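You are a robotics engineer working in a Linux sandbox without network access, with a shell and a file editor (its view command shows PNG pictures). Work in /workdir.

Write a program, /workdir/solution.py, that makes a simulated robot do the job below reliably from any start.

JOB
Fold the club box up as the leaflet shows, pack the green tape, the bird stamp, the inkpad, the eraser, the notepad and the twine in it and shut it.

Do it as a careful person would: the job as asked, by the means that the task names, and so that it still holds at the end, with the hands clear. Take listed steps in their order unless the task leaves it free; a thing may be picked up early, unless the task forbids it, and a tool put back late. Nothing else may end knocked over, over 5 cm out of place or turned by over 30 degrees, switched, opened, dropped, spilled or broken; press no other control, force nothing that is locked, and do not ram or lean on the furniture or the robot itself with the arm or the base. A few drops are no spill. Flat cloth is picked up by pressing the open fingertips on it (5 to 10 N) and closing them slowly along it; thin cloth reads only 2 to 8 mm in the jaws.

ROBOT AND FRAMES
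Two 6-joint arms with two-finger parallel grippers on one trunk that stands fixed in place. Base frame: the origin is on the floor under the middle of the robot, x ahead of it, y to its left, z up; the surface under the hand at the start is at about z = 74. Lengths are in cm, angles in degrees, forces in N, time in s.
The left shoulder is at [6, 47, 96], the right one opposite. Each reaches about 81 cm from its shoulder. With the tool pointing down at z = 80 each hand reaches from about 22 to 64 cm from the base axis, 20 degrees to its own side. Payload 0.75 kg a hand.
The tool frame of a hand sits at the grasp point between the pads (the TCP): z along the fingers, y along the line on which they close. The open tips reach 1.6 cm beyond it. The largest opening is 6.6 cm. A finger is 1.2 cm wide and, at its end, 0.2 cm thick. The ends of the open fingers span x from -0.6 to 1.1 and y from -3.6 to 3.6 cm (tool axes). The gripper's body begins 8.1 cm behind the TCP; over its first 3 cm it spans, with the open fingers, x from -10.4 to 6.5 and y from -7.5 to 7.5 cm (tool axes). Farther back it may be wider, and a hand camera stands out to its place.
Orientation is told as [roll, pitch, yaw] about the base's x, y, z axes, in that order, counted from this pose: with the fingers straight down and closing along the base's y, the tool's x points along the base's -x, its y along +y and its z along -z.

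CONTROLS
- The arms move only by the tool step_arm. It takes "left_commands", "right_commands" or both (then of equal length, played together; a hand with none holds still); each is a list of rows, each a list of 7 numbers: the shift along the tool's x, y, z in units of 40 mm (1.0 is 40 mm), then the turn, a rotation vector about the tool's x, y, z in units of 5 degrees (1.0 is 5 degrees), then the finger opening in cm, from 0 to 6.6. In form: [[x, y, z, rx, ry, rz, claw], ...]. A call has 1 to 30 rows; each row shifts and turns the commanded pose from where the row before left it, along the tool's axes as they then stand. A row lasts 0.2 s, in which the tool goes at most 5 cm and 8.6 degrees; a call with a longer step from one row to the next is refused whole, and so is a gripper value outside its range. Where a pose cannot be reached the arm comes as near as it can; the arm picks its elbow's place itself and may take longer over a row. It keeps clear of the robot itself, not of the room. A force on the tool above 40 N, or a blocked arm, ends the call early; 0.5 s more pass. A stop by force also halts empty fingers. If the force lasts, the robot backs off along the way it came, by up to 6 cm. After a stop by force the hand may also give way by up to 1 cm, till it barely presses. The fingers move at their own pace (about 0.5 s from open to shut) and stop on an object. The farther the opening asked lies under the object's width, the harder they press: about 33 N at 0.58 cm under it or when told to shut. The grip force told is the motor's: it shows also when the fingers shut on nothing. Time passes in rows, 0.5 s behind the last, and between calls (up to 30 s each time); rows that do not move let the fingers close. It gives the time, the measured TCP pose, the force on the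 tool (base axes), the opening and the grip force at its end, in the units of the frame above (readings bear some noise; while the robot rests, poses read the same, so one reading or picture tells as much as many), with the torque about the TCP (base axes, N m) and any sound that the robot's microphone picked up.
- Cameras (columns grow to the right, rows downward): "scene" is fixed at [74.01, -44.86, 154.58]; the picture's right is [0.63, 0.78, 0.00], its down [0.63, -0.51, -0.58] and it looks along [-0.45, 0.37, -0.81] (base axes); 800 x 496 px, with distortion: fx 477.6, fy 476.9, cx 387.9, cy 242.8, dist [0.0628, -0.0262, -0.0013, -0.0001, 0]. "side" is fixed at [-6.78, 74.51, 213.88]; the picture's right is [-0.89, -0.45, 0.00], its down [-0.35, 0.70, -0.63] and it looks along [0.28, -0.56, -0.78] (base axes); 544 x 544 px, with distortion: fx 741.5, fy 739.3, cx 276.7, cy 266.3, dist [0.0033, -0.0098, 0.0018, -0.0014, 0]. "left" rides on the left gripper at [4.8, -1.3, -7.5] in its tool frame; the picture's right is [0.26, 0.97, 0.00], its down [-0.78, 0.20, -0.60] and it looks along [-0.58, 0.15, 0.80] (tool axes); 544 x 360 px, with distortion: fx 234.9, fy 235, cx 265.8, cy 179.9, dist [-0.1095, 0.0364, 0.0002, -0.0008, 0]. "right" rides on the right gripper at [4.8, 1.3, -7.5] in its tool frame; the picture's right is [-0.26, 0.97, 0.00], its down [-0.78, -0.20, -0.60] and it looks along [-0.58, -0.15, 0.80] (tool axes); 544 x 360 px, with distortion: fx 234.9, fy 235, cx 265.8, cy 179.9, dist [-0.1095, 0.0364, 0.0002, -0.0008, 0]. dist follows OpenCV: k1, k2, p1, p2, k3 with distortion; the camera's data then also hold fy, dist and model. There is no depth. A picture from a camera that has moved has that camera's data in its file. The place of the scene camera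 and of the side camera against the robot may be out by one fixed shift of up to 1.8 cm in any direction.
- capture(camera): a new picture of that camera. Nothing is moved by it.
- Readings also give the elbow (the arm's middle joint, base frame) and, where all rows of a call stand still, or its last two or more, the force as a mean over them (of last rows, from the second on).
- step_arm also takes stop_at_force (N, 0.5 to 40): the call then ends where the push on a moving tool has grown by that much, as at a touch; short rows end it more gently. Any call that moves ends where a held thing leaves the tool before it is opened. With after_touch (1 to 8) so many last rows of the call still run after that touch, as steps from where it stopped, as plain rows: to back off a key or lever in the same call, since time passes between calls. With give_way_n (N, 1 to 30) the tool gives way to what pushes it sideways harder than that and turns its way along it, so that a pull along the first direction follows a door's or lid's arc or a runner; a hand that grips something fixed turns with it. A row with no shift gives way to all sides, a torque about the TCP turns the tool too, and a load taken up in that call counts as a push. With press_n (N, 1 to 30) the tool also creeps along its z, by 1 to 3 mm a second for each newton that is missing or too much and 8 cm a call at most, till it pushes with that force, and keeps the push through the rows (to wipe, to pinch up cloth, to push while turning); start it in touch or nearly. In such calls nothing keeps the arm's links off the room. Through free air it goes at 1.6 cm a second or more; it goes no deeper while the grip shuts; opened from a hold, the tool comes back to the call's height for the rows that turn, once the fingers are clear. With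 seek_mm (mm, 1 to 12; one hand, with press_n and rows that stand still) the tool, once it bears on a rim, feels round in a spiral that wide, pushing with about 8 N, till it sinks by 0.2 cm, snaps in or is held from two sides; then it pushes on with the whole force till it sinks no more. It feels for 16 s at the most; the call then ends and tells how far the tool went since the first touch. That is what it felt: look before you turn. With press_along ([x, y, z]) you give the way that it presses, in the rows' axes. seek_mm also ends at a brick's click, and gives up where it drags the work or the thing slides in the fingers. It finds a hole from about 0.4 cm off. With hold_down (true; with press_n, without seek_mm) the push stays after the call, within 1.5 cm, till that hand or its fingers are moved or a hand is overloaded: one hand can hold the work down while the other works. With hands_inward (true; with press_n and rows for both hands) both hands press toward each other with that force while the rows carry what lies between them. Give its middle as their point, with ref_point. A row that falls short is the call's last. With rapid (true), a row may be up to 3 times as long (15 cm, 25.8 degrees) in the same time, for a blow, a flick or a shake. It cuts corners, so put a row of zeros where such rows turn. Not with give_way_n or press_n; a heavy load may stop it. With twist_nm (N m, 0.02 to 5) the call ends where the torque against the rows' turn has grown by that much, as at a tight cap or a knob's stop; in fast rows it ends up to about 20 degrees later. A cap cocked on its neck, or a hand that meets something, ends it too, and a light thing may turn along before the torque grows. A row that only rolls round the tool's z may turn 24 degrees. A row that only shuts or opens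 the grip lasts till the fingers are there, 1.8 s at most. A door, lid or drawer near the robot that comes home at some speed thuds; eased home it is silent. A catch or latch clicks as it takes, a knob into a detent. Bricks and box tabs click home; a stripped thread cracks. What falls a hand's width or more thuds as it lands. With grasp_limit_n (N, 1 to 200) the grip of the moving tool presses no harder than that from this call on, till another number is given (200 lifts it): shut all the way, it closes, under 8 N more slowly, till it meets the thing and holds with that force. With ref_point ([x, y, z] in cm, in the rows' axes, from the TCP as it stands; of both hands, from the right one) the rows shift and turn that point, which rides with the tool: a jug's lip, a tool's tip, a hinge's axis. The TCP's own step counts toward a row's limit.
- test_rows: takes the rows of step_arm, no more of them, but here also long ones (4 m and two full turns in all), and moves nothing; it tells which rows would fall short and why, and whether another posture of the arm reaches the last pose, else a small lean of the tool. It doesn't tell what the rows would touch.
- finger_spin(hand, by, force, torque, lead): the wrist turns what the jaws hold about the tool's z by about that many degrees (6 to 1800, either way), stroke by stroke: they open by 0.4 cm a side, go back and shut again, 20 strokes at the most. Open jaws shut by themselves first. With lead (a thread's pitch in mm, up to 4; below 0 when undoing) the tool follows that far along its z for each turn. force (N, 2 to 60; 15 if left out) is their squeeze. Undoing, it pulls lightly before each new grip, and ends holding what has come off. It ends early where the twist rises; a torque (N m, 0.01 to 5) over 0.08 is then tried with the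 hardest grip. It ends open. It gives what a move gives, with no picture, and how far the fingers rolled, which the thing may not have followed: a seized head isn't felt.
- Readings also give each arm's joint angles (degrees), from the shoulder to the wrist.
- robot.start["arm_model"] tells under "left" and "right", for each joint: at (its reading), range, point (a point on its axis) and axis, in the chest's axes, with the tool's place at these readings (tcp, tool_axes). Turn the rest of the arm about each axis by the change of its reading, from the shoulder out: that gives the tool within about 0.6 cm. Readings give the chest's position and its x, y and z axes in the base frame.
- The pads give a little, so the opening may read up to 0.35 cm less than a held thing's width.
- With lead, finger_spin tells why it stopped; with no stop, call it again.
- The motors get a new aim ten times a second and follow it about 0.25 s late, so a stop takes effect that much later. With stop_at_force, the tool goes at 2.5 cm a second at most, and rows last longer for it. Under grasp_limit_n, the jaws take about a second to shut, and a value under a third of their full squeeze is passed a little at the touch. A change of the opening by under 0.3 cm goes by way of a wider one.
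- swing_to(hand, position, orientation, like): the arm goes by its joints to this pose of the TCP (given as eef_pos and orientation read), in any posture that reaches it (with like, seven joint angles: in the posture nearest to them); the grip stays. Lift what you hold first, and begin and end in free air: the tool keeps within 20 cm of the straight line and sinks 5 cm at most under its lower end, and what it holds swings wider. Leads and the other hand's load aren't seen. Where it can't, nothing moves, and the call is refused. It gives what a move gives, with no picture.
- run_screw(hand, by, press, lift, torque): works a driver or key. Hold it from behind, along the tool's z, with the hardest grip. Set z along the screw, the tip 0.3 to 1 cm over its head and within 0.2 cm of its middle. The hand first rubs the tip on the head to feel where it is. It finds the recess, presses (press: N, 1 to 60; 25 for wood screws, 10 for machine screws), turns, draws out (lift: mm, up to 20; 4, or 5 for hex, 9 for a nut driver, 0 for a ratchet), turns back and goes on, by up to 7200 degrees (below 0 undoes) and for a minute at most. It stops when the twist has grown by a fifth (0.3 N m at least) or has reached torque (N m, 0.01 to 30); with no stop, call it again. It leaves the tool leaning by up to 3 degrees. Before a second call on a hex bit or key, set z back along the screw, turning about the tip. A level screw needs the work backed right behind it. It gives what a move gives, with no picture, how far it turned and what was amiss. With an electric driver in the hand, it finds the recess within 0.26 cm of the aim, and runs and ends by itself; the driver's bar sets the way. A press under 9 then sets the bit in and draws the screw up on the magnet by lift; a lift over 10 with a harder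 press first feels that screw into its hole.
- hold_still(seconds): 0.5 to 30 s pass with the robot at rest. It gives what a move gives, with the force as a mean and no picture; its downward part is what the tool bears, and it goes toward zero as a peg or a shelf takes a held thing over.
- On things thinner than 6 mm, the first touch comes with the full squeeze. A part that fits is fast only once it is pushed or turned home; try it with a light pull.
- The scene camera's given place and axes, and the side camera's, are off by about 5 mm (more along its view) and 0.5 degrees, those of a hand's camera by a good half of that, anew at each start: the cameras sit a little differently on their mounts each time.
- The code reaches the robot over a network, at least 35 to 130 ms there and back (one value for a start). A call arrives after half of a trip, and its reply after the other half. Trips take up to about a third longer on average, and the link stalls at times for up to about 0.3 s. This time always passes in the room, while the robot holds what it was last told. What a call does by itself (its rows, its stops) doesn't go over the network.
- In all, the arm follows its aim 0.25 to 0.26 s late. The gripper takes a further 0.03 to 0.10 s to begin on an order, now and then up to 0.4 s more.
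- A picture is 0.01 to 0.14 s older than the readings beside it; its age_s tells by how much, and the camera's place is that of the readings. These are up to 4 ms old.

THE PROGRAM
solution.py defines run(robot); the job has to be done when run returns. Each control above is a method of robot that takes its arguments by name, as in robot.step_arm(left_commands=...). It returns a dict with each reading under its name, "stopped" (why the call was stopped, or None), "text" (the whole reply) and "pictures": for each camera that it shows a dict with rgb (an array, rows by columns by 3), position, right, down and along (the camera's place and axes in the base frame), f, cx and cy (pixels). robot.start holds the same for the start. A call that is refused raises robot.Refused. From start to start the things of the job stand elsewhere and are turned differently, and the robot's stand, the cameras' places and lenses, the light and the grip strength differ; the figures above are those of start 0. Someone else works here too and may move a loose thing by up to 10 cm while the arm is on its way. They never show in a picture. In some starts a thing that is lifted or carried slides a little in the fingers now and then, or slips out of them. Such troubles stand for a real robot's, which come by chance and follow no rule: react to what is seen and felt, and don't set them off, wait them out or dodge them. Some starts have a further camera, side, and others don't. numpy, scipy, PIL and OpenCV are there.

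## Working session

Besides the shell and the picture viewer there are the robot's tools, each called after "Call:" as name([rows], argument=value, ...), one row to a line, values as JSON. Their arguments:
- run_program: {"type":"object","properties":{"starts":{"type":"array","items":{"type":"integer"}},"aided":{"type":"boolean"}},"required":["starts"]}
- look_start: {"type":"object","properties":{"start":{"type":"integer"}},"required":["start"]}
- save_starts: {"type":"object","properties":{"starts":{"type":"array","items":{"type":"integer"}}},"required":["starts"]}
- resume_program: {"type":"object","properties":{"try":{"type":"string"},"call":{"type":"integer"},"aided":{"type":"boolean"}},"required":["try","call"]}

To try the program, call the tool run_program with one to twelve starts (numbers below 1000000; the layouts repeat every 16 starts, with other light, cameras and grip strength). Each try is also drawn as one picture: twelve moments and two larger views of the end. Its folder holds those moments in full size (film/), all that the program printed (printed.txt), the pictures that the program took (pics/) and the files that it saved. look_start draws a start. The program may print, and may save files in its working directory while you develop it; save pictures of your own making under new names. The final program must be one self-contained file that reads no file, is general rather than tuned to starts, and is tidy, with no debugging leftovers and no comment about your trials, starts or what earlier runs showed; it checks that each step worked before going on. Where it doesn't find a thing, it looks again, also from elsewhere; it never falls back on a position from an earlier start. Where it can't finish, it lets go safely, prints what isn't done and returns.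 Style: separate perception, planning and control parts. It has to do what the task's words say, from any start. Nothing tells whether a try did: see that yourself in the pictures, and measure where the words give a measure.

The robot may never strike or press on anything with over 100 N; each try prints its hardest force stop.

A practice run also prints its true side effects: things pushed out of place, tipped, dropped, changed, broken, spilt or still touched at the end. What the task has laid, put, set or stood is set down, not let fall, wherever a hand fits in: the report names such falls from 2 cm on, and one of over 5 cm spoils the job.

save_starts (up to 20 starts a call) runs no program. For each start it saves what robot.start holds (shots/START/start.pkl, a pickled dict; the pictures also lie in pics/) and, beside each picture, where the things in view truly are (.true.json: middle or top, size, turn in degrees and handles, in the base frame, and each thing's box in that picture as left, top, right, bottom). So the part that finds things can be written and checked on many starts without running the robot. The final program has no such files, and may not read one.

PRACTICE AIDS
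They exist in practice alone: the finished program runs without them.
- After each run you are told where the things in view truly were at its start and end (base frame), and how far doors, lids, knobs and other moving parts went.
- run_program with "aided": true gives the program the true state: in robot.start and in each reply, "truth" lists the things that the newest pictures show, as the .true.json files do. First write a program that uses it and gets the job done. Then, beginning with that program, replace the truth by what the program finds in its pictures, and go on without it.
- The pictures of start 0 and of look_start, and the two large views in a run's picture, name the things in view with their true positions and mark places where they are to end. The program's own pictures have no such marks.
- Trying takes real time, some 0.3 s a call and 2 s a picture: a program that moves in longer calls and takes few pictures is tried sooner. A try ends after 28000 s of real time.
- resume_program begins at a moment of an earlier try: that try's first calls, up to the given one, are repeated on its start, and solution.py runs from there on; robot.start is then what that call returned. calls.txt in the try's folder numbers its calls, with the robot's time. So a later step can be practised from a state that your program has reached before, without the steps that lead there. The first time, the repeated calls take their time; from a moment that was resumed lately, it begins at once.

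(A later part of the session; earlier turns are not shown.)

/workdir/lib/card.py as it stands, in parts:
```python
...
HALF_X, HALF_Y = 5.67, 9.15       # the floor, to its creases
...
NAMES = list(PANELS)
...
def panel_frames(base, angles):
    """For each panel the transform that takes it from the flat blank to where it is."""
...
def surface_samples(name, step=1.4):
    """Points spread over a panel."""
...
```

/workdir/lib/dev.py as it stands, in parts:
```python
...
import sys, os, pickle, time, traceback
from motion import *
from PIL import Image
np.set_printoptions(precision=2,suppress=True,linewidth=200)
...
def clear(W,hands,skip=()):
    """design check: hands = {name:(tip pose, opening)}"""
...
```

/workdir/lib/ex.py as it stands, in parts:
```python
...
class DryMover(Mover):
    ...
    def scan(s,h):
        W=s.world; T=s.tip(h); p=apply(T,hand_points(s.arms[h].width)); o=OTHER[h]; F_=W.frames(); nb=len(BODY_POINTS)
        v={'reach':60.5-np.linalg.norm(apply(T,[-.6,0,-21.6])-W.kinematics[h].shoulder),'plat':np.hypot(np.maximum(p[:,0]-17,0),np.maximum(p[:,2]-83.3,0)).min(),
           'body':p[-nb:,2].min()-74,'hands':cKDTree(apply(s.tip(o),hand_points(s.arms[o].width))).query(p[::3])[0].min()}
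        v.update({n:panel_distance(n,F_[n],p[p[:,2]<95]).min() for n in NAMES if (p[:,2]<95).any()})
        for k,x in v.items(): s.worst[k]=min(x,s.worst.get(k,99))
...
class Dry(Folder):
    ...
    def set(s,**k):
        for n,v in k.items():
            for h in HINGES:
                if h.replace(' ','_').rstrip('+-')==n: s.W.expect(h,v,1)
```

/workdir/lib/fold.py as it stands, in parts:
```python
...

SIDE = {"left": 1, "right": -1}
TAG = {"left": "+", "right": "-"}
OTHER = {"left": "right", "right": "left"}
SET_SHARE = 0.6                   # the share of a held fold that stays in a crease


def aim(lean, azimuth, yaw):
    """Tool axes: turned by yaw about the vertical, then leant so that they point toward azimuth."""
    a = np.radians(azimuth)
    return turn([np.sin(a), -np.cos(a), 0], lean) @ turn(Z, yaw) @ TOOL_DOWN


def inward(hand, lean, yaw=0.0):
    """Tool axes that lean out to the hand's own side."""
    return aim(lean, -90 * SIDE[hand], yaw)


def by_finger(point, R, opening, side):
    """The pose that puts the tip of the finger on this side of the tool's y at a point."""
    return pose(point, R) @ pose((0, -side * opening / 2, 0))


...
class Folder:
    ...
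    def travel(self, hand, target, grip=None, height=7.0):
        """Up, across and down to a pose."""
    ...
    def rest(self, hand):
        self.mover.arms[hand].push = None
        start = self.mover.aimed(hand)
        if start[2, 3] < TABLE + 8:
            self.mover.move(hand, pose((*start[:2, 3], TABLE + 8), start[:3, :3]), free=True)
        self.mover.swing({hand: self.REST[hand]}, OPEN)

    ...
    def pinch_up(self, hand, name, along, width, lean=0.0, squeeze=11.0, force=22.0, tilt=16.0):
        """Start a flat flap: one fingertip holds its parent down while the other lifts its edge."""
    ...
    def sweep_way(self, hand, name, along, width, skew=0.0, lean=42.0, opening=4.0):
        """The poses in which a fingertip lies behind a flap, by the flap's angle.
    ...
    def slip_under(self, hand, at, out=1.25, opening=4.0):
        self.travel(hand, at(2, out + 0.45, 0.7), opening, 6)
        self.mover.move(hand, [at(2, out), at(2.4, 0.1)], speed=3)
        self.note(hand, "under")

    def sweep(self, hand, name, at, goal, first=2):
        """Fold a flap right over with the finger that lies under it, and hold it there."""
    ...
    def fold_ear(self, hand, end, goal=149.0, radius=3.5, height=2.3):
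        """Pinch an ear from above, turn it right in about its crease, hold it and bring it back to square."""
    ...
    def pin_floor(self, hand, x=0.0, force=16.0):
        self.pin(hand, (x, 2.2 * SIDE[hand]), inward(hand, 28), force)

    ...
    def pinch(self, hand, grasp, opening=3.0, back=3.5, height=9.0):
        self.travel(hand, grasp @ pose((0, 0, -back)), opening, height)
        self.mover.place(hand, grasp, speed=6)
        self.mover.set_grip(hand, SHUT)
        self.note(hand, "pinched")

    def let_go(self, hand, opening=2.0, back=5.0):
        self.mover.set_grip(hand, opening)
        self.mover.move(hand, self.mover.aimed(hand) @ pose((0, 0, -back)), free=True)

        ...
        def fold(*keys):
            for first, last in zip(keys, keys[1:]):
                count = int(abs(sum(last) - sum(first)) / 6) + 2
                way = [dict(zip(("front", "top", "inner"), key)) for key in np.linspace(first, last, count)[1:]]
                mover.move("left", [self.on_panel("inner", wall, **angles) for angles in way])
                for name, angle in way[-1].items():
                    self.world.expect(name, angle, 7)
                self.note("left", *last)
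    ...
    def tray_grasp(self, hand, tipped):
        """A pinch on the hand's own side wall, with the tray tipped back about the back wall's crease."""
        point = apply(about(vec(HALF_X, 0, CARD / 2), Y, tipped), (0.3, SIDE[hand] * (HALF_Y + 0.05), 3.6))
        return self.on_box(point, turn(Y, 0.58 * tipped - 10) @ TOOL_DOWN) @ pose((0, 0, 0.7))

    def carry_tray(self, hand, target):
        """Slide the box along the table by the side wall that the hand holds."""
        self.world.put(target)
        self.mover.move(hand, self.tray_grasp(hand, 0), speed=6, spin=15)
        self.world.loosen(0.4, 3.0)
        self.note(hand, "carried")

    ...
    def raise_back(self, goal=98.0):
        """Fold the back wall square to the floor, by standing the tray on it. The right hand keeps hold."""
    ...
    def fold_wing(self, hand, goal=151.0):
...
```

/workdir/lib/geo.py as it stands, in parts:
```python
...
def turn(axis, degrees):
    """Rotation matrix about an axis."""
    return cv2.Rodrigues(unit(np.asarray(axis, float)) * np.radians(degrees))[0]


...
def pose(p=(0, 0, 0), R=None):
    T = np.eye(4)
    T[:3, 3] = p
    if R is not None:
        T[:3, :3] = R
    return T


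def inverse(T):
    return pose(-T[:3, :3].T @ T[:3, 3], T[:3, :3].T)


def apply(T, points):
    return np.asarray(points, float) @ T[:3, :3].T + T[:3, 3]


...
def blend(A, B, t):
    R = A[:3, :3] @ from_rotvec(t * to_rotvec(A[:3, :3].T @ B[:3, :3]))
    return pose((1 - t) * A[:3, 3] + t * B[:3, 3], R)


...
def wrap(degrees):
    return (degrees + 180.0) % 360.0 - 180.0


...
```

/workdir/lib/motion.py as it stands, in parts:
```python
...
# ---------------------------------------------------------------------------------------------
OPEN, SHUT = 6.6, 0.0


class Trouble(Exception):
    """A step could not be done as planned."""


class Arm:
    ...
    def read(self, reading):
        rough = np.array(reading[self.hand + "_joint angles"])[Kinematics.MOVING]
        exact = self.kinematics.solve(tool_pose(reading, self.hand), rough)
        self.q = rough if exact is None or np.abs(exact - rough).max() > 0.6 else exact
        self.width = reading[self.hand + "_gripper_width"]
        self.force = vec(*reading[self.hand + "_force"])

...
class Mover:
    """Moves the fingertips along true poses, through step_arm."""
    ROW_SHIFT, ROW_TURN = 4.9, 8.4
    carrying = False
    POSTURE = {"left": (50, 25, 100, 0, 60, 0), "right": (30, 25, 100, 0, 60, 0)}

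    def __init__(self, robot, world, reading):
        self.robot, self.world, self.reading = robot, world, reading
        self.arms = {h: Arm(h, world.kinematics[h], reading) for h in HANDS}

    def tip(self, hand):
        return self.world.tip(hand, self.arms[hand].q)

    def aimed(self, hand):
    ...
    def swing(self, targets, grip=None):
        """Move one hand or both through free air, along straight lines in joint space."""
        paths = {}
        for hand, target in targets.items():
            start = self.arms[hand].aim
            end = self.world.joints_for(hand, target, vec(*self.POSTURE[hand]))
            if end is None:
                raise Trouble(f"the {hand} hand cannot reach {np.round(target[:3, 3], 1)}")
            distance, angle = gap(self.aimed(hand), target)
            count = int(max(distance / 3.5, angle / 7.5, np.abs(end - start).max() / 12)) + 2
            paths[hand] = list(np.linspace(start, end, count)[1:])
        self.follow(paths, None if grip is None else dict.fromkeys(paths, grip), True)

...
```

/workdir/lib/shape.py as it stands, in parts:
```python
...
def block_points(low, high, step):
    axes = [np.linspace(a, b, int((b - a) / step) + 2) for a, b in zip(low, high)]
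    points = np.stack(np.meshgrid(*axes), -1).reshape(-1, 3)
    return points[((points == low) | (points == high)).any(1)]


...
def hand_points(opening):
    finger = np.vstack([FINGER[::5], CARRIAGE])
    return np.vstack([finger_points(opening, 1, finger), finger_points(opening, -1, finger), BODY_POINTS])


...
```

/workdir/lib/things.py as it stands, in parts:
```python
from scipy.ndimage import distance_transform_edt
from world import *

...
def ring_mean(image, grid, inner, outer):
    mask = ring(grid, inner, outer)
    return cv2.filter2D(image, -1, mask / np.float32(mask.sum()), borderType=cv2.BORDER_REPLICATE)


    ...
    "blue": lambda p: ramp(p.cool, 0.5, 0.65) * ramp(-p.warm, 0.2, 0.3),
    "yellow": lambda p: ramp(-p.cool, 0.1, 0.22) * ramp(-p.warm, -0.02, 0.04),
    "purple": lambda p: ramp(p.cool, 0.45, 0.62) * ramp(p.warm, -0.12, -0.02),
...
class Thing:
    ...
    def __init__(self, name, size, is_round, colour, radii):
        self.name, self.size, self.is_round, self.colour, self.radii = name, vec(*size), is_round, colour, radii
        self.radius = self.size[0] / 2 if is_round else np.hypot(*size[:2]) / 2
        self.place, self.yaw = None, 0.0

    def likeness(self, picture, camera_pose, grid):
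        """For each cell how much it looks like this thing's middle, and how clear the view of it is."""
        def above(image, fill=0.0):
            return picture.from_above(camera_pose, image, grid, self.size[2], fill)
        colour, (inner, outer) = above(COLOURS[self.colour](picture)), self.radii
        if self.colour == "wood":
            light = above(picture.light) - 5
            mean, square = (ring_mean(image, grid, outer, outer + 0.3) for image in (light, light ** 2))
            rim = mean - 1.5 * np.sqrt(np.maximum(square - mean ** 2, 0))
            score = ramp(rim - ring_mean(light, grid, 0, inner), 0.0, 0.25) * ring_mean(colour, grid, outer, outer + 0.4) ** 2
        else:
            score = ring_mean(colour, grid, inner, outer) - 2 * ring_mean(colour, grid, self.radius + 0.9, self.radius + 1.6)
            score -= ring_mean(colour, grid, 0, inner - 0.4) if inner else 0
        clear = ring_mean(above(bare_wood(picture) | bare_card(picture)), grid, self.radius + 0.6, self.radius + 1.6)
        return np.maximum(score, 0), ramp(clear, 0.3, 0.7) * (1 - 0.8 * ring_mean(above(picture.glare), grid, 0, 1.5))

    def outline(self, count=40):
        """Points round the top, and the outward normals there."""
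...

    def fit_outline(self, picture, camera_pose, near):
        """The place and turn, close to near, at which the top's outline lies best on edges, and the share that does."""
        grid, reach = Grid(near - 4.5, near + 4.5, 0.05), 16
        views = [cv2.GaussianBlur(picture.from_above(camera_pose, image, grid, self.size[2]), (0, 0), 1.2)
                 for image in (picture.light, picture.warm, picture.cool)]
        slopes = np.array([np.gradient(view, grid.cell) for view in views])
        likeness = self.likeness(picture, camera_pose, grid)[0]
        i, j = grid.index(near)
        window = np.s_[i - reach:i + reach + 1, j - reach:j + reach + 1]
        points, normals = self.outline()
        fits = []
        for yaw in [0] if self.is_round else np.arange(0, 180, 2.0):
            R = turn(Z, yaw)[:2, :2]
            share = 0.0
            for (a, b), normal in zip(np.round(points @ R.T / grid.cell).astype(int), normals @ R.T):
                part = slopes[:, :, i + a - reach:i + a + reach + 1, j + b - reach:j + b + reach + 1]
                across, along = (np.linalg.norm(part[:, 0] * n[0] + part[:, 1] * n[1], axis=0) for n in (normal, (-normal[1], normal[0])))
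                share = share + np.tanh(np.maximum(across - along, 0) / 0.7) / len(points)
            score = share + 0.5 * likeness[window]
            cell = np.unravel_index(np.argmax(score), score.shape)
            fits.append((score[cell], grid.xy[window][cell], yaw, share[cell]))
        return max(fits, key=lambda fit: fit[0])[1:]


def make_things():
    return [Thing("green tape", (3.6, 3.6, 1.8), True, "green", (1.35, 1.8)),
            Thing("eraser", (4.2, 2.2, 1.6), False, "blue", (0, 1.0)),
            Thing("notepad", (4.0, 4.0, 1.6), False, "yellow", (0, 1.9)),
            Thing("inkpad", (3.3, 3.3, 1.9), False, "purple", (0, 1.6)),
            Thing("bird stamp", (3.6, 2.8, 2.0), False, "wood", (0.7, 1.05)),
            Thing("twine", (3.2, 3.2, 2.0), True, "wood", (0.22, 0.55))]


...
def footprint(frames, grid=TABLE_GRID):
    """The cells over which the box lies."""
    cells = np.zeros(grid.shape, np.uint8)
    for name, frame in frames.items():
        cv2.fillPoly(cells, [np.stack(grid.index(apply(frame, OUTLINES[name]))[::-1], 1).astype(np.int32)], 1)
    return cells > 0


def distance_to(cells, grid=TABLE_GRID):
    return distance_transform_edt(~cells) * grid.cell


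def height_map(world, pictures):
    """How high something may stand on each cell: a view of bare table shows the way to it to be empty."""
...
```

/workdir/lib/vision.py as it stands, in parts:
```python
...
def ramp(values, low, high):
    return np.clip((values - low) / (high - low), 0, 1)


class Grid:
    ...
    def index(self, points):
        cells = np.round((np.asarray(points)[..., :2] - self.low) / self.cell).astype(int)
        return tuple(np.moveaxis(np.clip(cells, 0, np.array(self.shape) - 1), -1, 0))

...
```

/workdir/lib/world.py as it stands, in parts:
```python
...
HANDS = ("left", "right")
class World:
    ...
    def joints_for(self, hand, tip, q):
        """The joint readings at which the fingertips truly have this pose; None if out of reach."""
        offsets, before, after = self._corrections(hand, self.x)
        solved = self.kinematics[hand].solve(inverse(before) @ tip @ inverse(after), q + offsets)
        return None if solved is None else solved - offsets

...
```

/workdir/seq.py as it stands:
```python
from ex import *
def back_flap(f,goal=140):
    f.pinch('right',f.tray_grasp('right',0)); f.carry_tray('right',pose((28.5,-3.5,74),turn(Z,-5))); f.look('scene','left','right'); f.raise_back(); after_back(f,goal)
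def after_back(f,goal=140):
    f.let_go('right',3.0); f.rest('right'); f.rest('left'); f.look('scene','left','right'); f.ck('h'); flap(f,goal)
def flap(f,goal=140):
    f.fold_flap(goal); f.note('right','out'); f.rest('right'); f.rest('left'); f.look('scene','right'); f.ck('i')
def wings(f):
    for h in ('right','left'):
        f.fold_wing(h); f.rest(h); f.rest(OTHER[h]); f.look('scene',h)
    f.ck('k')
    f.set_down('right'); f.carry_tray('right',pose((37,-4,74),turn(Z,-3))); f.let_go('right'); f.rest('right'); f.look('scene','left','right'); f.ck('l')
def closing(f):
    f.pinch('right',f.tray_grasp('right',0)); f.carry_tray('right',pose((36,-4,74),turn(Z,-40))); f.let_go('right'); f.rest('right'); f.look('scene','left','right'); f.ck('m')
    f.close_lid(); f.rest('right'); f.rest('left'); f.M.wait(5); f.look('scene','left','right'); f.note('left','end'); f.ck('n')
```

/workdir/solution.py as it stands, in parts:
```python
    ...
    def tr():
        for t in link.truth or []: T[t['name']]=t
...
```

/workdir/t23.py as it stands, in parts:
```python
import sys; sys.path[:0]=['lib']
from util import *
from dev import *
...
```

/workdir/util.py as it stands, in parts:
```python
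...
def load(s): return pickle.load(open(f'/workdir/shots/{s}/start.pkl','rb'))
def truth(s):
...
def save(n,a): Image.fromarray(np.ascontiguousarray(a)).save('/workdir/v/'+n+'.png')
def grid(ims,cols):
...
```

View /workdir/v/a.png

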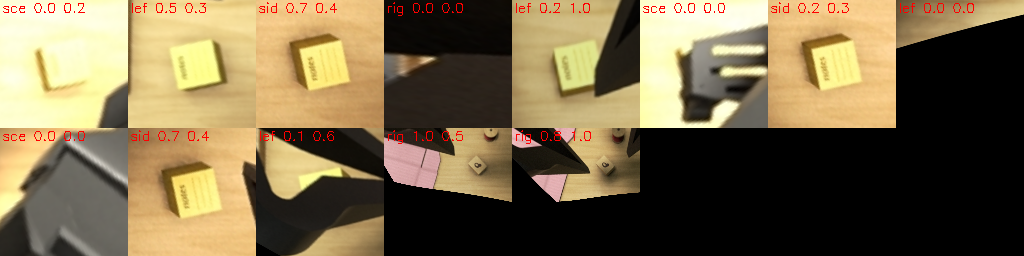

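```bash
cd /workdir && python3 - <<'E'
s=open('lib/things.py').read()
s=s.replace("ring_mean(image, grid, outer, outer + 0.3) for image","ring_mean(image, grid, outer + 0.3, outer + 0.6) for image")
s=s.replace("ramp(rim - ring_mean(light, grid, 0, inner), 0.0, 0.25) * ring_mean(colour, grid, outer, outer + 0.4) ** 2","ramp(rim - ring_mean(light, grid, inner, outer), 0.0, 0.2) * ring_mean(colour, grid, outer + 0.3, outer + 0.7) ** 2")
s=s.replace('"wood", (0.7, 1.05))','"wood", (0.38, 0.72))').replace('"wood", (0.22, 0.55))','"wood", (0, 0.24))')
s=s.replace('ramp(-p.cool, 0.1, 0.22) * ramp(-p.warm, -0.02, 0.04)','ramp(-p.cool - p.warm, 0.1, 0.22) * ramp(-p.cool, -0.03, 0.05) * ramp(-np.abs(p.warm + 0.11), -0.16, -0.1)')
open('lib/things.py','w').write(s)
E
python3 t25.py | grep -o '\(sta\|twi\|not\) [0-9./]* ' | tr '\n' ' '; python3 t23.py | cut -d'|' -f3,5-
```

```text
not 0.9/0.0  not 1.0/0.0  sta 0.6/0.3  sta 0.7/0.5  twi 0.8/0.3  twi 0.7/0.2  not 1.0/0.0  not 1.0/0.0  sta 0.7/0.2  sta 0.6/0.4  twi 0.7/0.2  twi 0.7/0.3  not 1.0/0.1  not 1.0/0.1  sta 0.7/0.1  sta 0.6/0.2  twi 0.7/0.6  twi 0.8/0.2  not 1.0/0.0  not 1.0/0.0  sta 0.5/0.1  sta 0.5/0.0  twi 0.7/0.3  twi 0.8/0.4  not 1.0/0.1  not 1.0/0.1  sta 0.7/0.4  sta 0.7/0.4  twi 0.7/0.3  twi 0.7/0.2  not 1.0/0.0  not 1.0/0.0  sta 0.7/0.0  sta 0.8/0.0  twi 0.7/0.1  twi 0.7/0.2   not 0.5 0.75/0.30@45,40 | sta 0.3 0.65/0.40@75,-46 | twi 0.1 0.85/0.60@38,37
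 not 0.6 0.74/0.37@40,11 | sta 9.3 0.84/0.21@47,-42 | twi 0.5 0.78/0.30@38,36
 not 0.2 0.80/0.31@34,14 | sta 0.6 0.83/0.30@41,-35 | twi 0.7 0.80/0.43@37,35
 not 0.0 0.94/0.26@40,41 | sta 0.2 0.84/0.38@71,-46 | twi 0.3 0.90/0.37@71,-46
 not 0.7 0.84/0.26@36,12 | sta 0.5 0.77/0.43@74,-47 | twi 0.6 0.83/0.52@46,43
 not 5.7 0.95/0.25@40,31 | sta 0.4 0.88/0.39@71,-56 | twi 0.4 0.82/0.41@38,37
```

```bash
cd /workdir && cat > t27.py <<'E'
import sys; sys.path[:0]=['lib']
from seq import *
f=Dry(); print(f.W.kinematics['left'].limits.T, f.W.kinematics['right'].limits.T)
for x in (34,35.5,38.5):
    f=Dry(pose((x,-6,74),turn(Z,3))); low=[]; scan=f.M.scan; B=f.on_box; W=f.W; res={}; tag=['']
    def sc(h):
        scan(h); p=apply(f.M.tip(h),hand_points(f.M.arms[h].width)); low.append(p[p[:,2]<77.2])
    f.M.scan=sc
    def note(h,*a): pass
    def done(t):
        w=f.M.worst; P=np.vstack(low+[np.zeros((0,3))]); print(x,t,' '.join('%s %.1f'%(k,w[k]) for k in ('reach','plat','body','hands')),P.min(0)[:2].round(),P.max(0)[:2].round()); f.M.worst={}; low.clear()
    f.note=note; f.rest('left'); f.rest('right'); f.M.worst={}
    def step(t,fn):
        try: fn()
        except Trouble as e: print(x,t,e)
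        done(t); f.rest('left'); f.rest('right'); f.M.worst={}
    def side(h):
        n='side'+TAG[h]; f.pinch_up(h,n,0,4.53); f.travel(h,B((0,17*SIDE[h],7),inward(h,45))); f.pin_floor(OTHER[h]); way=f.sweep_way(h,n,0,4.53); f.slip_under(h,way); f.sweep(h,n,way,143)
    for h in ('right','left'): step('side '+h,lambda:side(h))
    for h,e in (('left',-1),('right',-1),('right',1),('left',1)):
        o=OTHER[h]
        step('ear %s %d'%(h,e),lambda:(f.pin(o,(11.5,-5*SIDE[h]) if e<0 else (-9.5,-5*SIDE[h]),inward(o,32 if e<0 else 25),10),f.fold_ear(h,e)))
    step('front',f.raise_front); step('roll',f.roll_over); f.set(front=90,top=81,inner=99)
    step('back',lambda:(f.pinch('right',f.tray_grasp('right',0)),f.carry_tray('right',pose((28.5,-3.5,74),turn(Z,-5))),f.raise_back(),f.let_go('right',3)))
    step('flap',f.fold_flap)
    for h in ('right','left'): step('wing',lambda:f.fold_wing(h))
E
python3 t27.py
```

```text
[[-175. -104.    2. -175. -105. -175.]
 [ 175.   70.  178.  175.  126.  175.]] [[-175. -104.    2. -175. -105. -175.]
 [ 175.   70.  178.  175.  126.  175.]]
34 side right reach 11.0 plat 10.6 body 3.7 hands 5.2 [ 32. -27.] [38.  0.]
34 side left reach 4.4 plat 9.9 body 3.7 hands 5.2 [ 31. -12.] [36. 15.]
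34 ear left -1 reach 9.5 plat 2.7 body 4.5 hands 5.9 [ 24. -15.] [48.  5.]
34 ear right -1 reach 7.2 plat 3.5 body 4.5 hands 5.9 [ 25. -18.] [47.  4.]
34 ear right 1 reach 11.5 plat 1.0 body 5.8 hands 3.5 [ 23. -17.] [46.  2.]
34 ear left 1 reach 4.1 plat 2.0 body 5.8 hands 3.5 [ 24. -15.] [43.  6.]
34 front reach 6.9 plat 0.0 body 8.0 hands 4.5 [ 24. -12.] [41.  1.]
34 roll reach 5.7 plat 4.0 body 4.9 hands 5.0 [ 26. -13.] [44. -0.]
34 back reach 3.1 plat 3.8 body 3.8 hands 3.6 [ 28. -17.] [50.  3.]
34 flap reach 4.6 plat 11.0 body 3.6 hands 5.4 [ 42. -21.] [55.  2.]
34 wing reach 5.2 plat 13.5 body 3.7 hands 5.9 [ 41. -24.] [46.  2.]
34 wing reach 1.9 plat 13.2 body 3.7 hands 5.9 [ 41. -12.] [49. 15.]
35.5 side right reach 10.1 plat 12.1 body 3.7 hands 5.2 [ 34. -27.] [39.  0.]
35.5 side left reach 3.6 plat 11.4 body 3.7 hands 5.2 [ 33. -12.] [38. 15.]
35.5 ear left -1 reach 8.8 plat 3.6 body 4.5 hands 5.9 [ 25. -15.] [50.  5.]
35.5 ear right -1 reach 6.1 plat 3.8 body 4.5 hands 5.9 [ 26. -18.] [49.  4.]
35.5 ear right 1 reach 10.4 plat 2.5 body 5.8 hands 3.5 [ 24. -17.] [47.  2.]
35.5 ear left 1 reach 3.2 plat 3.5 body 5.8 hands 3.5 [ 25. -15.] [45.  6.]
35.5 front reach 6.0 plat 1.4 body 8.0 hands 4.5 [ 26. -12.] [43.  1.]
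35.5 roll reach 4.7 plat 5.3 body 4.9 hands 5.0 [ 28. -13.] [46. -0.]
35.5 back reach 3.1 plat 3.8 body 3.8 hands 3.6 [ 28. -17.] [50.  3.]
35.5 flap reach 4.6 plat 11.0 body 3.6 hands 5.4 [ 42. -21.] [55.  2.]
35.5 wing reach 5.2 plat 13.5 body 3.7 hands 5.9 [ 41. -24.] [46.  2.]
35.5 wing reach 1.9 plat 13.2 body 3.7 hands 5.9 [ 41. -12.] [49. 15.]
38.5 side right reach 8.3 plat 13.4 body 3.7 hands 5.2 [ 37. -27.] [42.  0.]
38.5 side left reach 2.0 plat 12.6 body 3.7 hands 5.2 [ 36. -12.] [41. 15.]
38.5 ear left -1 reach 7.3 plat 3.8 body 4.5 hands 5.9 [ 28. -15.] [53.  5.]
38.5 ear right -1 reach 3.8 plat 4.4 body 4.5 hands 5.9 [ 29. -18.] [52.  4.]
38.5 ear right 1 reach 8.1 plat 5.5 body 5.8 hands 3.5 [ 27. -17.] [50.  2.]
38.5 ear left 1 reach 1.2 plat 6.5 body 5.8 hands 3.5 [ 28. -15.] [48.  6.]
38.5 front reach 4.0 plat 3.3 body 8.0 hands 4.5 [ 29. -12.] [46.  1.]
38.5 roll reach 2.6 plat 6.2 body 4.9 hands 5.0 [ 31. -13.] [49. -0.]
38.5 back reach 3.1 plat 3.8 body 3.8 hands 3.6 [ 28. -17.] [50.  3.]
38.5 flap reach 4.6 plat 11.0 body 3.6 hands 5.4 [ 42. -21.] [55.  2.]
38.5 wing reach 5.2 plat 13.5 body 3.7 hands 5.9 [ 41. -24.] [46.  2.]
38.5 wing reach 1.9 plat 13.2 body 3.7 hands 5.9 [ 41. -12.] [49. 15.]
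```

```bash
cd /workdir && python3 - <<'E'
from util import *
seen=set()
for s in range(34):
    try: T=truth(s)
    except Exception: continue
    for n,t in T.items():
        if 'club' in n or n in ('green tape','eraser','notepad','bird stamp','inkpad','twine'): continue
        if (s%16,n) not in seen: print(s,n,t.get('centre',t.get('top')),t.get('size'),t.get('yaw')); seen.add((s%16,n))
import sys; sys.path[:0]=['lib']
from dev import *
W,pics,close,T=pickle.load(open('data/survey26.pk','rb'))
L=[p for p in pics if p.camera=='left']
save('a',grid([np.ascontiguousarray(p.rgb[::-1,::-1]) for p in L[1:5]],2))
E
```

```text
3 purple bead [39.9, 21.3, 76.1] [1.6, 1.6, 1.4] -90.0
13 purple bead [29.9, 21.3, 76.1] [1.6, 1.6, 1.4] -90.0
17 purple bead [34.9, 26.3, 76.1] [1.6, 1.6, 1.4] -90.0
17 gold spacer [39.9, 26.3, 75.7] [1.3, 1.3, 0.6] -90.0
21 purple bead [34.9, 31.3, 76.1] [1.6, 1.6, 1.4] -90.0
21 gold spacer [39.9, 31.3, 75.7] [1.3, 1.3, 0.6] -90.0
```

View /workdir/v/a.png

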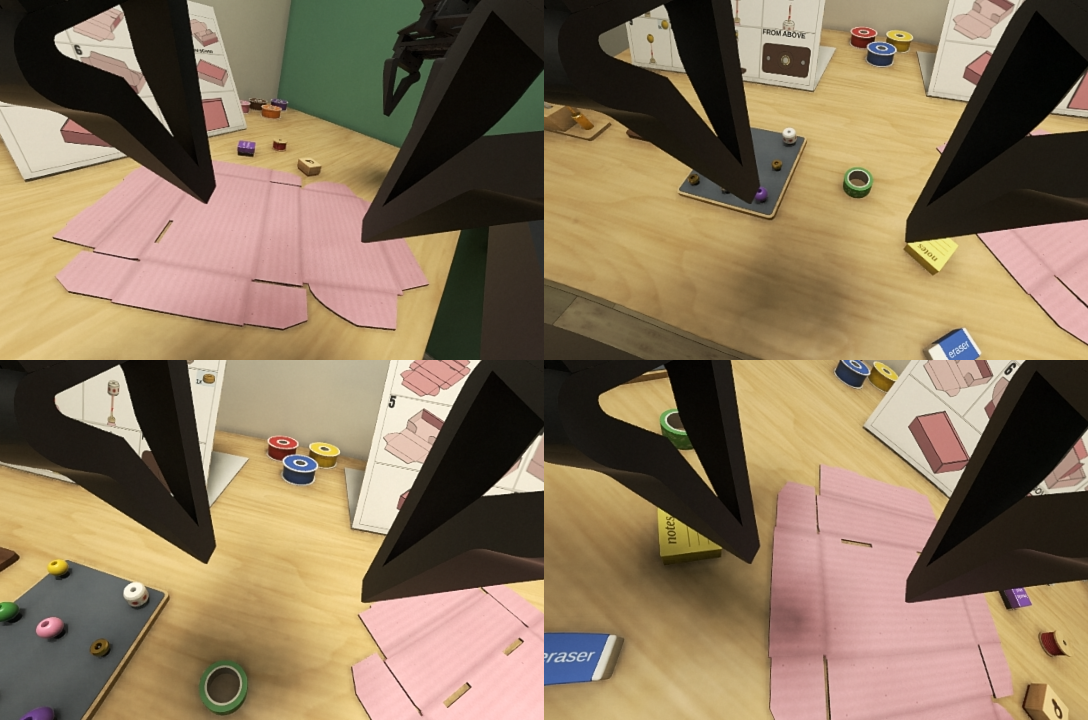

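```bash
cd /workdir && python3 - <<'E'
s=open('lib/things.py').read()
s=s.replace('''        self.place, self.yaw = None, 0.0
''','''        self.place = self.yaw = None
''')
s=s.replace('''    def fit_outline(self''','''    def surface(self):
        """Points on its sides and top; while its turn is unknown, on the cylinder that holds it."""
        rim = self.outline(32)[0] @ turn(Z, self.yaw or 0)[:2, :2].T
        if self.yaw is None:
            rim *= self.radius / np.linalg.norm(rim, axis=1)[:, None]
        layers = ((1, 0.15), (1, 0.45), (1, 0.75), (1, 1), (0.7, 1), (0.35, 1))
        return np.vstack([np.c_[self.place + size * rim, np.full(len(rim), TABLE + level * self.size[2])] for size, level in layers])

    def fit_outline(self''')
open('lib/things.py','w').write(s)
s=open('lib/fold.py').read()
a=s.index('SIDE = {'); b=s.index('def by_finger')
head=s[a:b]
s=s[:a]+'SET_SHARE = 0.6\n\n\n'+s[b:]
s=s.replace('from motion import *\nfrom shape import *','from motion import *\nfrom plan import *')
open('lib/fold.py','w').write(s)
s=open('lib/motion.py').read()
s=s.replace('OPEN, SHUT = 6.6, 0.0\n\n\nclass Trouble(Exception):\n    """A step could not be done as planned."""\n','').replace('from world import *','from plan import *')
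s=s.replace('''    POSTURE = {"left": (50, 25, 100, 0, 60, 0), "right": (30, 25, 100, 0, 60, 0)}\n''','').replace('vec(*self.POSTURE[hand])','POSTURE[hand]')
open('lib/motion.py','w').write(s)
E
cat > lib/plan.py <<'E'
from collections import namedtuple
from scipy.spatial import cKDTree
from things import *
from shape import *

# ---------------------------------------------------------------------------------------------
# Planning: where the box is worked on, and how the things are grasped, carried and put down
# ---------------------------------------------------------------------------------------------
OPEN, SHUT = 6.6, 0.0
SIDE = {"left": 1, "right": -1}
TAG = {"left": "+", "right": "-"}
OTHER = {"left": "right", "right": "left"}
POSTURE = {"left": vec(50, 25, 100, 0, 60, 0), "right": vec(30, 25, 100, 0, 60, 0)}
WRIST, WRIST_REACH = vec(-0.6, 0, -21.6), 57.5
STAND_X, STAND_Z = 17.0, 83.3     # the front and top of the robot's own stand

Grasp = namedtuple("Grasp", "hand heading lean width opening")
Transfer = namedtuple("Transfer", "grasp place heading slot")


class Trouble(Exception):
    """A step could not be done as planned."""


def aim(lean, azimuth, yaw):
    """Tool axes: turned by yaw about the vertical, then leant so that they point toward azimuth."""
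    a = np.radians(azimuth)
    return turn([np.sin(a), -np.cos(a), 0], lean) @ turn(Z, yaw) @ TOOL_DOWN


def inward(hand, lean, yaw=0.0):
    """Tool axes that lean out to the hand's own side."""
    return aim(lean, -90 * SIDE[hand], yaw)


def on_table(x, y, yaw):
    return pose((x, y, TABLE), turn(Z, yaw))


def yaw_of(T):
    return np.degrees(np.arctan2(T[1, 0], T[0, 0]))


def holding(place, heading, lean, lift=0.0):
    """The fingertips' pose round a thing that is so far above the table."""
    return pose((*place, TABLE + 0.7 + lift), aim(lean, heading, heading))


class Planner:
    UPRIGHT = 12                  # the lean with which things are put into the box
    SLOTS = {"front left": (-1.8, 4.8), "back right": (2.7, -4.8), "front right": (-1.8, -4.8),
             "back middle": (2.6, -0.2), "back left": (2.7, 4.6), "front middle": (-1.8, 0.0)}

    def __init__(self, world, things, heights):
        self.world, self.things, self.hands = world, things, {}
        x, y = np.moveaxis(TABLE_GRID.xy, 2, 0)
        for thing in things:
            heights[(np.linalg.norm(TABLE_GRID.xy - thing.place, axis=2) < thing.radius + 1.5) & (heights < 5)] = 0
        self.open_table = distance_to(heights > 0)
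        front = x[np.argmax(np.mean(heights == 0, 1, where=np.abs(y) < 40) > 0.5), 0]
        back = x[(heights >= 6) & (x > front + 25) & (np.abs(y + 6) < 14)].min(initial=90)
        self.middle = (front + back) / 2
        self.fold_pose = on_table(np.clip(np.clip(36.5, front + 13, back - 25.5), 35, 38.5), -6, 3)
        self.tip_pose, self.pack_pose = on_table(28.5, -3.5, -5), on_table(35.5, -1.5, -3)
        heights[x < front + 1.5] = 0
        layers = []
        for level in np.arange(0.5, 31):
            solid = (heights > level - 1) & (heights > 0)
            skin = solid & ((cv2.erode(solid.astype(np.uint8), np.ones((3, 3), np.uint8)) == 0) | (heights <= level))
            layers.append(np.c_[TABLE_GRID.xy[skin], np.full(skin.sum(), TABLE + level)])
        self.room = cKDTree(np.vstack(layers))

    def box_way(self):
        """The poses through which the blank is slid to where it is folded."""
        start, goal = self.world.box, self.fold_pose
        change = wrap(yaw_of(goal) - yaw_of(start))
        if abs(change) < 50:
            return [goal]
        pivot = vec(self.middle, -9, TABLE)
        yaws = yaw_of(start) + np.linspace(0, change, int(abs(change) / 50) + 2)
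        return [on_table(*pivot[:2], yaw) @ pose((-3, 0, 0)) for yaw in yaws] + [goal]

    def work_zone(self):
        """How far each cell lies from where the box and the folding fingers will pass."""
        way = [self.world.box] + self.box_way() + [self.tip_pose]
        cells = np.zeros(TABLE_GRID.shape, bool)
        for first, last in zip(way, way[1:]):
            for t in np.linspace(0, 1, 8):
                cells |= footprint(panel_frames(blend(first, last, t), {}))
        for box, x in ((self.fold_pose, 0), (self.tip_pose, 16.3)):
            cells[TABLE_GRID.index(apply(box, block_points((x - 2.5, -20.5, 0), (x + 2.5, 20.5, 0), 0.3)))] = True
        return distance_to(cells)

    def in_the_way(self):
        zone = self.work_zone()
        return [thing for thing in self.things if zone[TABLE_GRID.index(thing.place)] < thing.radius + 1.2]

    def bearing(self, hand, place):
        x, y = place - self.world.kinematics[hand].shoulder[:2]
        return np.degrees(np.arctan2(y, x))

    def in_reach(self, hand, T):
        return np.linalg.norm(apply(T, WRIST) - self.world.kinematics[hand].shoulder) < WRIST_REACH

    def workable(self, hand, T):
        """Whether the arm takes this pose with its wrist well bent."""
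        q = self.world.joints_for(hand, T, POSTURE[hand]) if self.in_reach(hand, T) else None
        return q is not None and q[4] > 12 and abs(q[3]) < 80 and abs(q[5]) < 160

    def set_obstacles(self, moved):
        """Note what stands about, apart from the thing that is to be moved."""
        frames = self.world.frames()
        card = np.vstack([apply(frames[name], surface_samples(name, 0.4)) for name in NAMES])
        others = [thing.surface() for thing in self.things if thing is not moved]
        self.loose = cKDTree(np.vstack([card[card[:, 2] > TABLE + 1.0], *others]))

    def clearance(self, points):
        """How far points stay from all obstacles, beyond the margin that each kind needs."""
        room, loose = (tree.query(points, distance_upper_bound=4)[0].min() for tree in (self.room, self.loose))
        stand = np.hypot(np.maximum(points[:, 0] - STAND_X, 0), np.maximum(points[:, 2] - STAND_Z, 0)).min()
        return min(room - 0.9, loose - 0.25, stand - 2.2, 2.0)

    def approach_clearance(self, T, opening):
        points = hand_points(opening)[::2]
        return self.clearance(apply(T, np.vstack([points - back * Z for back in (0, 2, 5, 8)])))

    def grasps(self, thing):
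        """The ways to pick a thing up with their costs, the best first."""
        if thing.is_round or thing.yaw is None:
            sides = [(heading, thing.size[1], 0) for heading in range(0, 360, 15)]
        else:
            sides = [(thing.yaw + 90 * k + skew, thing.size[(k + 1) % 2], skew) for k in range(4) for skew in (0, -12, 12, -24, 24)]
        found = []
        for hand, (heading, width, skew), lean in product(HANDS, sides, (self.UPRIGHT, 0, 24, 34, 42, 48)):
            bearing = self.bearing(hand, thing.place)
            twist, T = wrap(heading - bearing), holding(thing.place, heading, lean)
            if abs(twist) > 140 or not self.in_reach(hand, T):
                continue
            for spare in (2.4, 1.3):
                opening = min(OPEN, width + spare + abs(skew) / 25)
                room = self.approach_clearance(T, opening)
                if room > 0:
                    cost = abs(lean - self.UPRIGHT) / 25 + abs(skew) / 12 + abs(twist) / 150 + width / 4 + 0.4 / (room + 0.1) - spare / 2
                    found.append((cost, Grasp(hand, bearing + twist, lean, width, opening)))
        return sorted(found, key=lambda option: option[0])

    def to_slot(self, thing, slots):
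        """A transfer into one of these places in the box, or None."""
        grasps, heading = self.grasps(thing), yaw_of(self.world.box)
        for slot in slots:
            place = apply(self.world.box, (*self.SLOTS[slot], 0))[:2]
            for _, grasp in grasps:
                square = thing.is_round or thing.yaw is None or abs(wrap(2 * (grasp.heading - thing.yaw))) % 180 < 1
                if (grasp.lean == self.UPRIGHT and square and grasp.width < thing.size[1] + 0.1
                        and self.workable(grasp.hand, holding(place, heading, grasp.lean))
                        and self.workable(grasp.hand, holding(thing.place, grasp.heading, grasp.lean))):
                    return Transfer(grasp, place, heading, slot)
        return None

    def to_parking(self, thing, zone):
        """A transfer to a free spot outside a zone, from where the thing is easy to take again, or None."""
        others = np.min([np.linalg.norm(TABLE_GRID.xy - other.place, axis=2) for other in self.things if other is not thing], 0)
        room = np.minimum.reduce([zone - thing.radius - 1.8, self.open_table - thing.radius - 1.2, others - 6.0])
        cost = np.linalg.norm(TABLE_GRID.xy - thing.place, axis=2) / 12 - np.minimum(room, 2.0) / 2 + (room < 0) * 99
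        spots = TABLE_GRID.xy[::2, ::2].reshape(-1, 2)[np.argsort(cost[::2, ::2], axis=None)][:np.sum(room[::2, ::2] >= 0)]
        for _, grasp in self.grasps(thing)[:12]:
            if not self.workable(grasp.hand, holding(thing.place, grasp.heading, grasp.lean)):
                continue
            for place in [spot for spot in spots if self.in_reach(grasp.hand, pose((*spot, TABLE + 9), TOOL_DOWN))][:150]:
                bearing = self.bearing(grasp.hand, place)
                for heading in sorted(bearing + vec(-60, -30, 0, 30, 60), key=lambda h: abs(h - grasp.heading) + 2 * abs(h - bearing)):
                    poses = [holding(place, heading, lean) for lean in {grasp.lean, self.UPRIGHT}]
                    if all(self.approach_clearance(T, min(OPEN, thing.size[0] + 2)) > 0.6 and self.workable(grasp.hand, T) for T in poses):
                        return Transfer(grasp, place, heading, None)
        return None

    def carry_way(self, thing, transfer):
        """The fingertips' poses from the thing to its new place, as low as the way allows."""
        grasp, start = transfer.grasp, np.r_[thing.place, transfer.grasp.heading]
        end = np.r_[transfer.place, transfer.heading]
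        held = apply(inverse(holding(thing.place, grasp.heading, grasp.lean)), thing.surface())
        points = np.vstack([hand_points(grasp.width)[::3], held])
        over_wall = []
        if transfer.slot:
            gate = apply(self.world.box, (self.SLOTS[transfer.slot][0] - 1, SIDE[grasp.hand] * (HALF_Y + 5), 0))[:2]
            over_wall = [holding(place, transfer.heading, grasp.lean, 5.3) for place in (gate, transfer.place)]
            end = np.r_[gate, transfer.heading]
        detours = sorted(product(range(-20, 21, 4), repeat=2), key=lambda offset: np.hypot(*offset))
        for lift, offset in [*product((1.3,), detours[:45]), *product((3.3, 5.3, 9.0), detours)]:
            via = (start + end) / 2 + (*offset, 0)
            keys = np.vstack([np.linspace(a, b, int(np.max(np.abs(b - a) / (2, 2, 10))) + 2)[1:] for a, b in ((start, via), (via, end))])
            way = [holding(key[:2], key[2], grasp.lean, lift) for key in (start, *keys)]
            needed = [0.5 if min(np.linalg.norm(key[:2] - a[:2]) for a in (start, end)) > 4 else -0.1 for key in keys]
            if all(self.open_table[TABLE_GRID.index(T[:2, 3])] > 0 or lift > 3 for T in way) and all(
                    self.in_reach(grasp.hand, T) and self.clearance(apply(T, points)) > least for T, least in zip(way[1:], needed)):
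                return way + over_wall
        raise Trouble(f"there is no free way for the {thing.name}")
E
sed -i 's/^from collections import namedtuple/from collections import namedtuple\nfrom itertools import product/' lib/plan.py
cat > t28.py <<'E'
import sys; sys.path[:0]=['lib']
from util import *
from dev import *
from plan import *
import glob
ims=[]
for f in sorted(glob.glob('data/survey*.pk')):
    W,pics,close,T=pickle.load(open(f,'rb')); t0=time.time(); things=make_things()
    for t in things: t.place=vec(*T[t.name]['centre'][:2]); t.yaw=T[t.name]['yaw']
    H=height_map(W,pics); P=Planner(W,things,H); zone=P.work_zone()
    im=np.uint8(np.dstack([np.sqrt(H/40)*255,(zone==0)*120,(P.open_table==0)*120])); k=4; im=cv2.resize(im,None,fx=k,fy=k,interpolation=0)
    px=lambda p:(int((p[1]+72)*2*k),int((p[0]-4)*2*k))
    for t in things: cv2.circle(im,px(t.place),int(t.radius*2*k),(255,255,255),2)
    out=[]
    for t in P.in_the_way():
        P.set_obstacles(t); tr=P.to_parking(t,zone)
        if tr is None: out.append(t.name+' NONE'); continue
        way=P.carry_way(t,tr); cv2.polylines(im,[np.array([px(w[:2,3]) for w in way])],False,(255,255,0),2)
        out.append('%s %s h%.0f l%d ->%s h%.0f lift %.1f'%(t.name[:5],tr.grasp.hand[0],tr.grasp.heading,tr.grasp.lean,tr.place,tr.heading,way[0][2,3]-74.7))
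        t.yaw+=tr.heading-tr.grasp.heading; t.place=tr.place; cv2.circle(im,px(t.place),int(t.radius*2*k),(0,255,255),2)
    print(f[11:-3],'%.0fs'%(time.time()-t0),P.fold_pose[0,3],P.middle,' | '.join(out))
    ims.append(cv2.resize(np.ascontiguousarray(im[::-1,::-1]),None,fx=.45,fy=.45,interpolation=cv2.INTER_AREA))
save('a',grid(ims,3))
E
python3 t28.py
```

```text
16 4s 36.5 43.0 green l h-60 l12 ->[28. 17.] h-84 lift 1.3 | erase l h-42 l12 ->[41. 21.] h23 lift 1.3
17 3s 36.5 43.0 erase r h5 l34 ->[ 46. -36.] h-45 lift 1.3 | notep l h-57 l12 ->[53. 21.] h-29 lift 9.0
23 6s 36.5 43.25 green l h-45 l12 ->[50. 21.] h-31 lift 1.3 | erase l h-11 l12 ->[27. 17.] h-115 lift 1.3 | notep l h13 l12 ->[27. 28.] h-102 lift 3.3
24 3s 36.5 40.0 green l h-90 l12 ->[28. 17.] h6 lift 3.3 | erase l h-29 l34 ->[54. 19.] h-0 lift 1.3
26 8s 36.5 42.0 erase r h128 l24 ->[ 28. -34.] h91 lift 1.3 | notep l h-33 l12 ->[27. 18.] h-114 lift 1.3 | inkpa r h-44 l12 ->[ 60. -36.] h12 lift 1.3 | bird  r h-17 l12 ->[ 48. -37.] h13 lift 1.3 | twine r h15 l12 ->[ 56. -31.] h18 lift 1.3
29 6s 35.0 38.5 green l h-45 l12 ->[48. 21.] h-32 lift 1.3 | erase r h29 l42 ->[ 46. -41.] h69 lift 1.3 | notep r h75 l12 ->[ 29. -39.] h49 lift 1.3
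```

View /workdir/v/a.png

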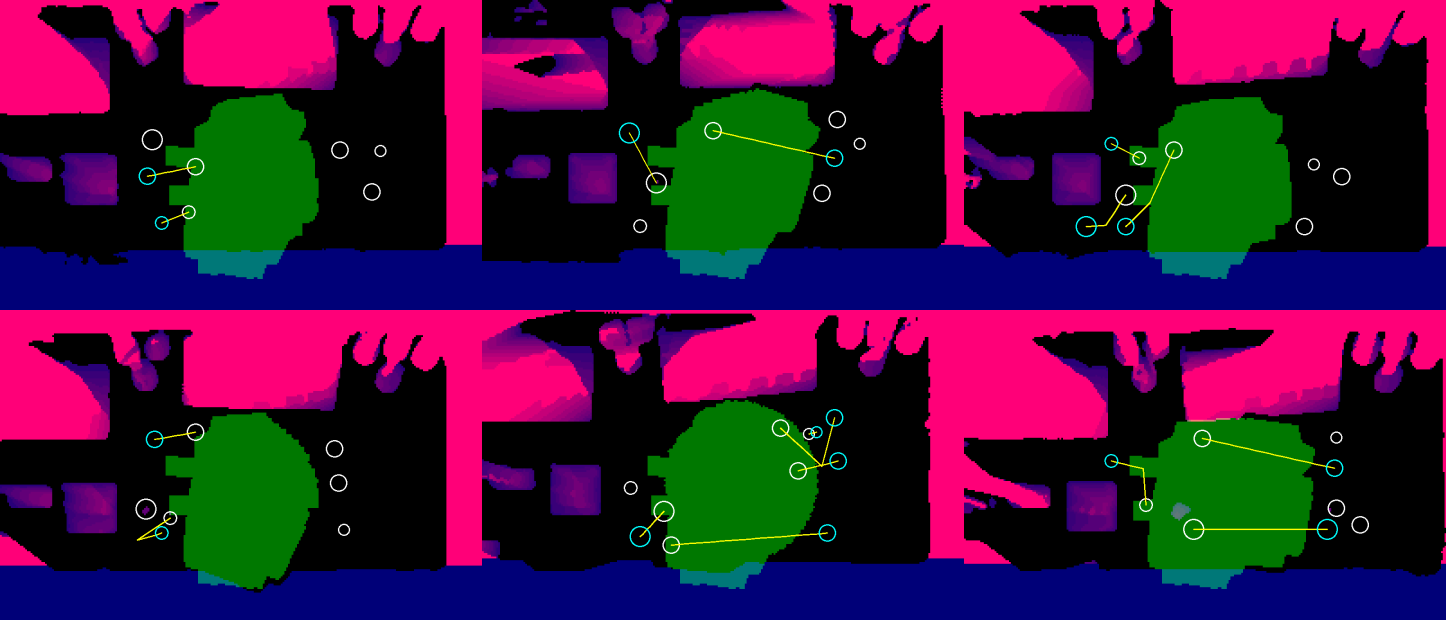

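```bash
cd /workdir && cat > t29.py <<'E'
import sys; sys.path[:0]=['lib']
from dev import *
from plan import *
for s,i in ((17,2),(24,0)):
    W,pics,close,T=pickle.load(open('data/survey%d.pk'%s,'rb')); things=make_things()
    for t in things: t.place=vec(*T[t.name]['centre'][:2]); t.yaw=T[t.name]['yaw']
    H=height_map(W,pics); P=Planner(W,things,H); zone=P.work_zone(); t=things[i]; P.set_obstacles(t); tr=P.to_parking(t,zone); g=tr.grasp
    held = apply(inverse(holding(t.place, g.heading, g.lean)), t.surface()); pts=np.vstack([hand_points(g.width)[::3], held])
    for k in np.linspace(np.r_[t.place,g.heading],np.r_[tr.place,tr.heading],8):
        p=apply(holding(k[:2],k[2],g.lean,1.3),pts); d,j=P.room.query(p); d2,j2=P.loose.query(p); print(k,round(P.clearance(p),1),P.room.data[j[d.argmin()]],p[d.argmin()],round(d2.min(),1))
E
python3 t29.py
```

```text
[ 39.2  13.6 -57. ] -0.5 [39.5 13.  76.5] [39.51 12.97 76.9 ] 8.1
[ 41.17  14.66 -52.99] -0.7 [39.5 13.  78.5] [39.52 13.12 78.61] 9.3
[ 43.14  15.71 -48.99] -0.2 [39.  13.  80.5] [39.19 13.67 80.68] 10.7
[ 45.11  16.77 -44.98] 1.3 [39.5 13.  80.5] [41.05 14.36 81.27] 12.2
[ 47.09  17.83 -40.97] 2.0 [41.5 27.  82.5] [43.17 25.2  84.26] 13.7
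[ 49.06  18.89 -36.96] 2.0 [45.  26.  80.5] [45.34 25.44 83.73] 15.2
[ 51.03  19.94 -32.96] 2.0 [45.  26.  80.5] [45.32 25.18 83.58] 16.9
[ 53.    21.   -28.95] 2.0 [45.  26.  80.5] [46.94 25.82 83.58] 17.9
[ 32.2  14.7 -90. ] -0.5 [33.5 14.5 77.5] [33.43 14.44 77.1 ] 2.8
[ 31.6   15.03 -76.25] -0.6 [33.5 14.5 75.5] [33.28 14.39 75.57] 2.7
[ 31.    15.36 -62.5 ] -0.5 [33.  14.5 75.5] [32.71 14.79 75.57] 2.4
[ 30.4   15.69 -48.75] 0.2 [33.  14.5 75.5] [32.   14.87 75.57] 2.4
[ 29.8   16.01 -35.  ] 0.8 [33.  14.5 75.5] [31.44 15.27 75.57] 2.6
[ 29.2   16.34 -21.25] 1.5 [33.  14.5 75.5] [30.87 15.67 75.57] 3.0
[28.6  16.67 -7.5 ] 1.5 [33.  21.5 80.5] [30.27 20.42 81.36] 3.4
[28.   17.    6.24] 0.9 [33.  14.5 80.5] [29.39 14.62 81.04] 3.8
```

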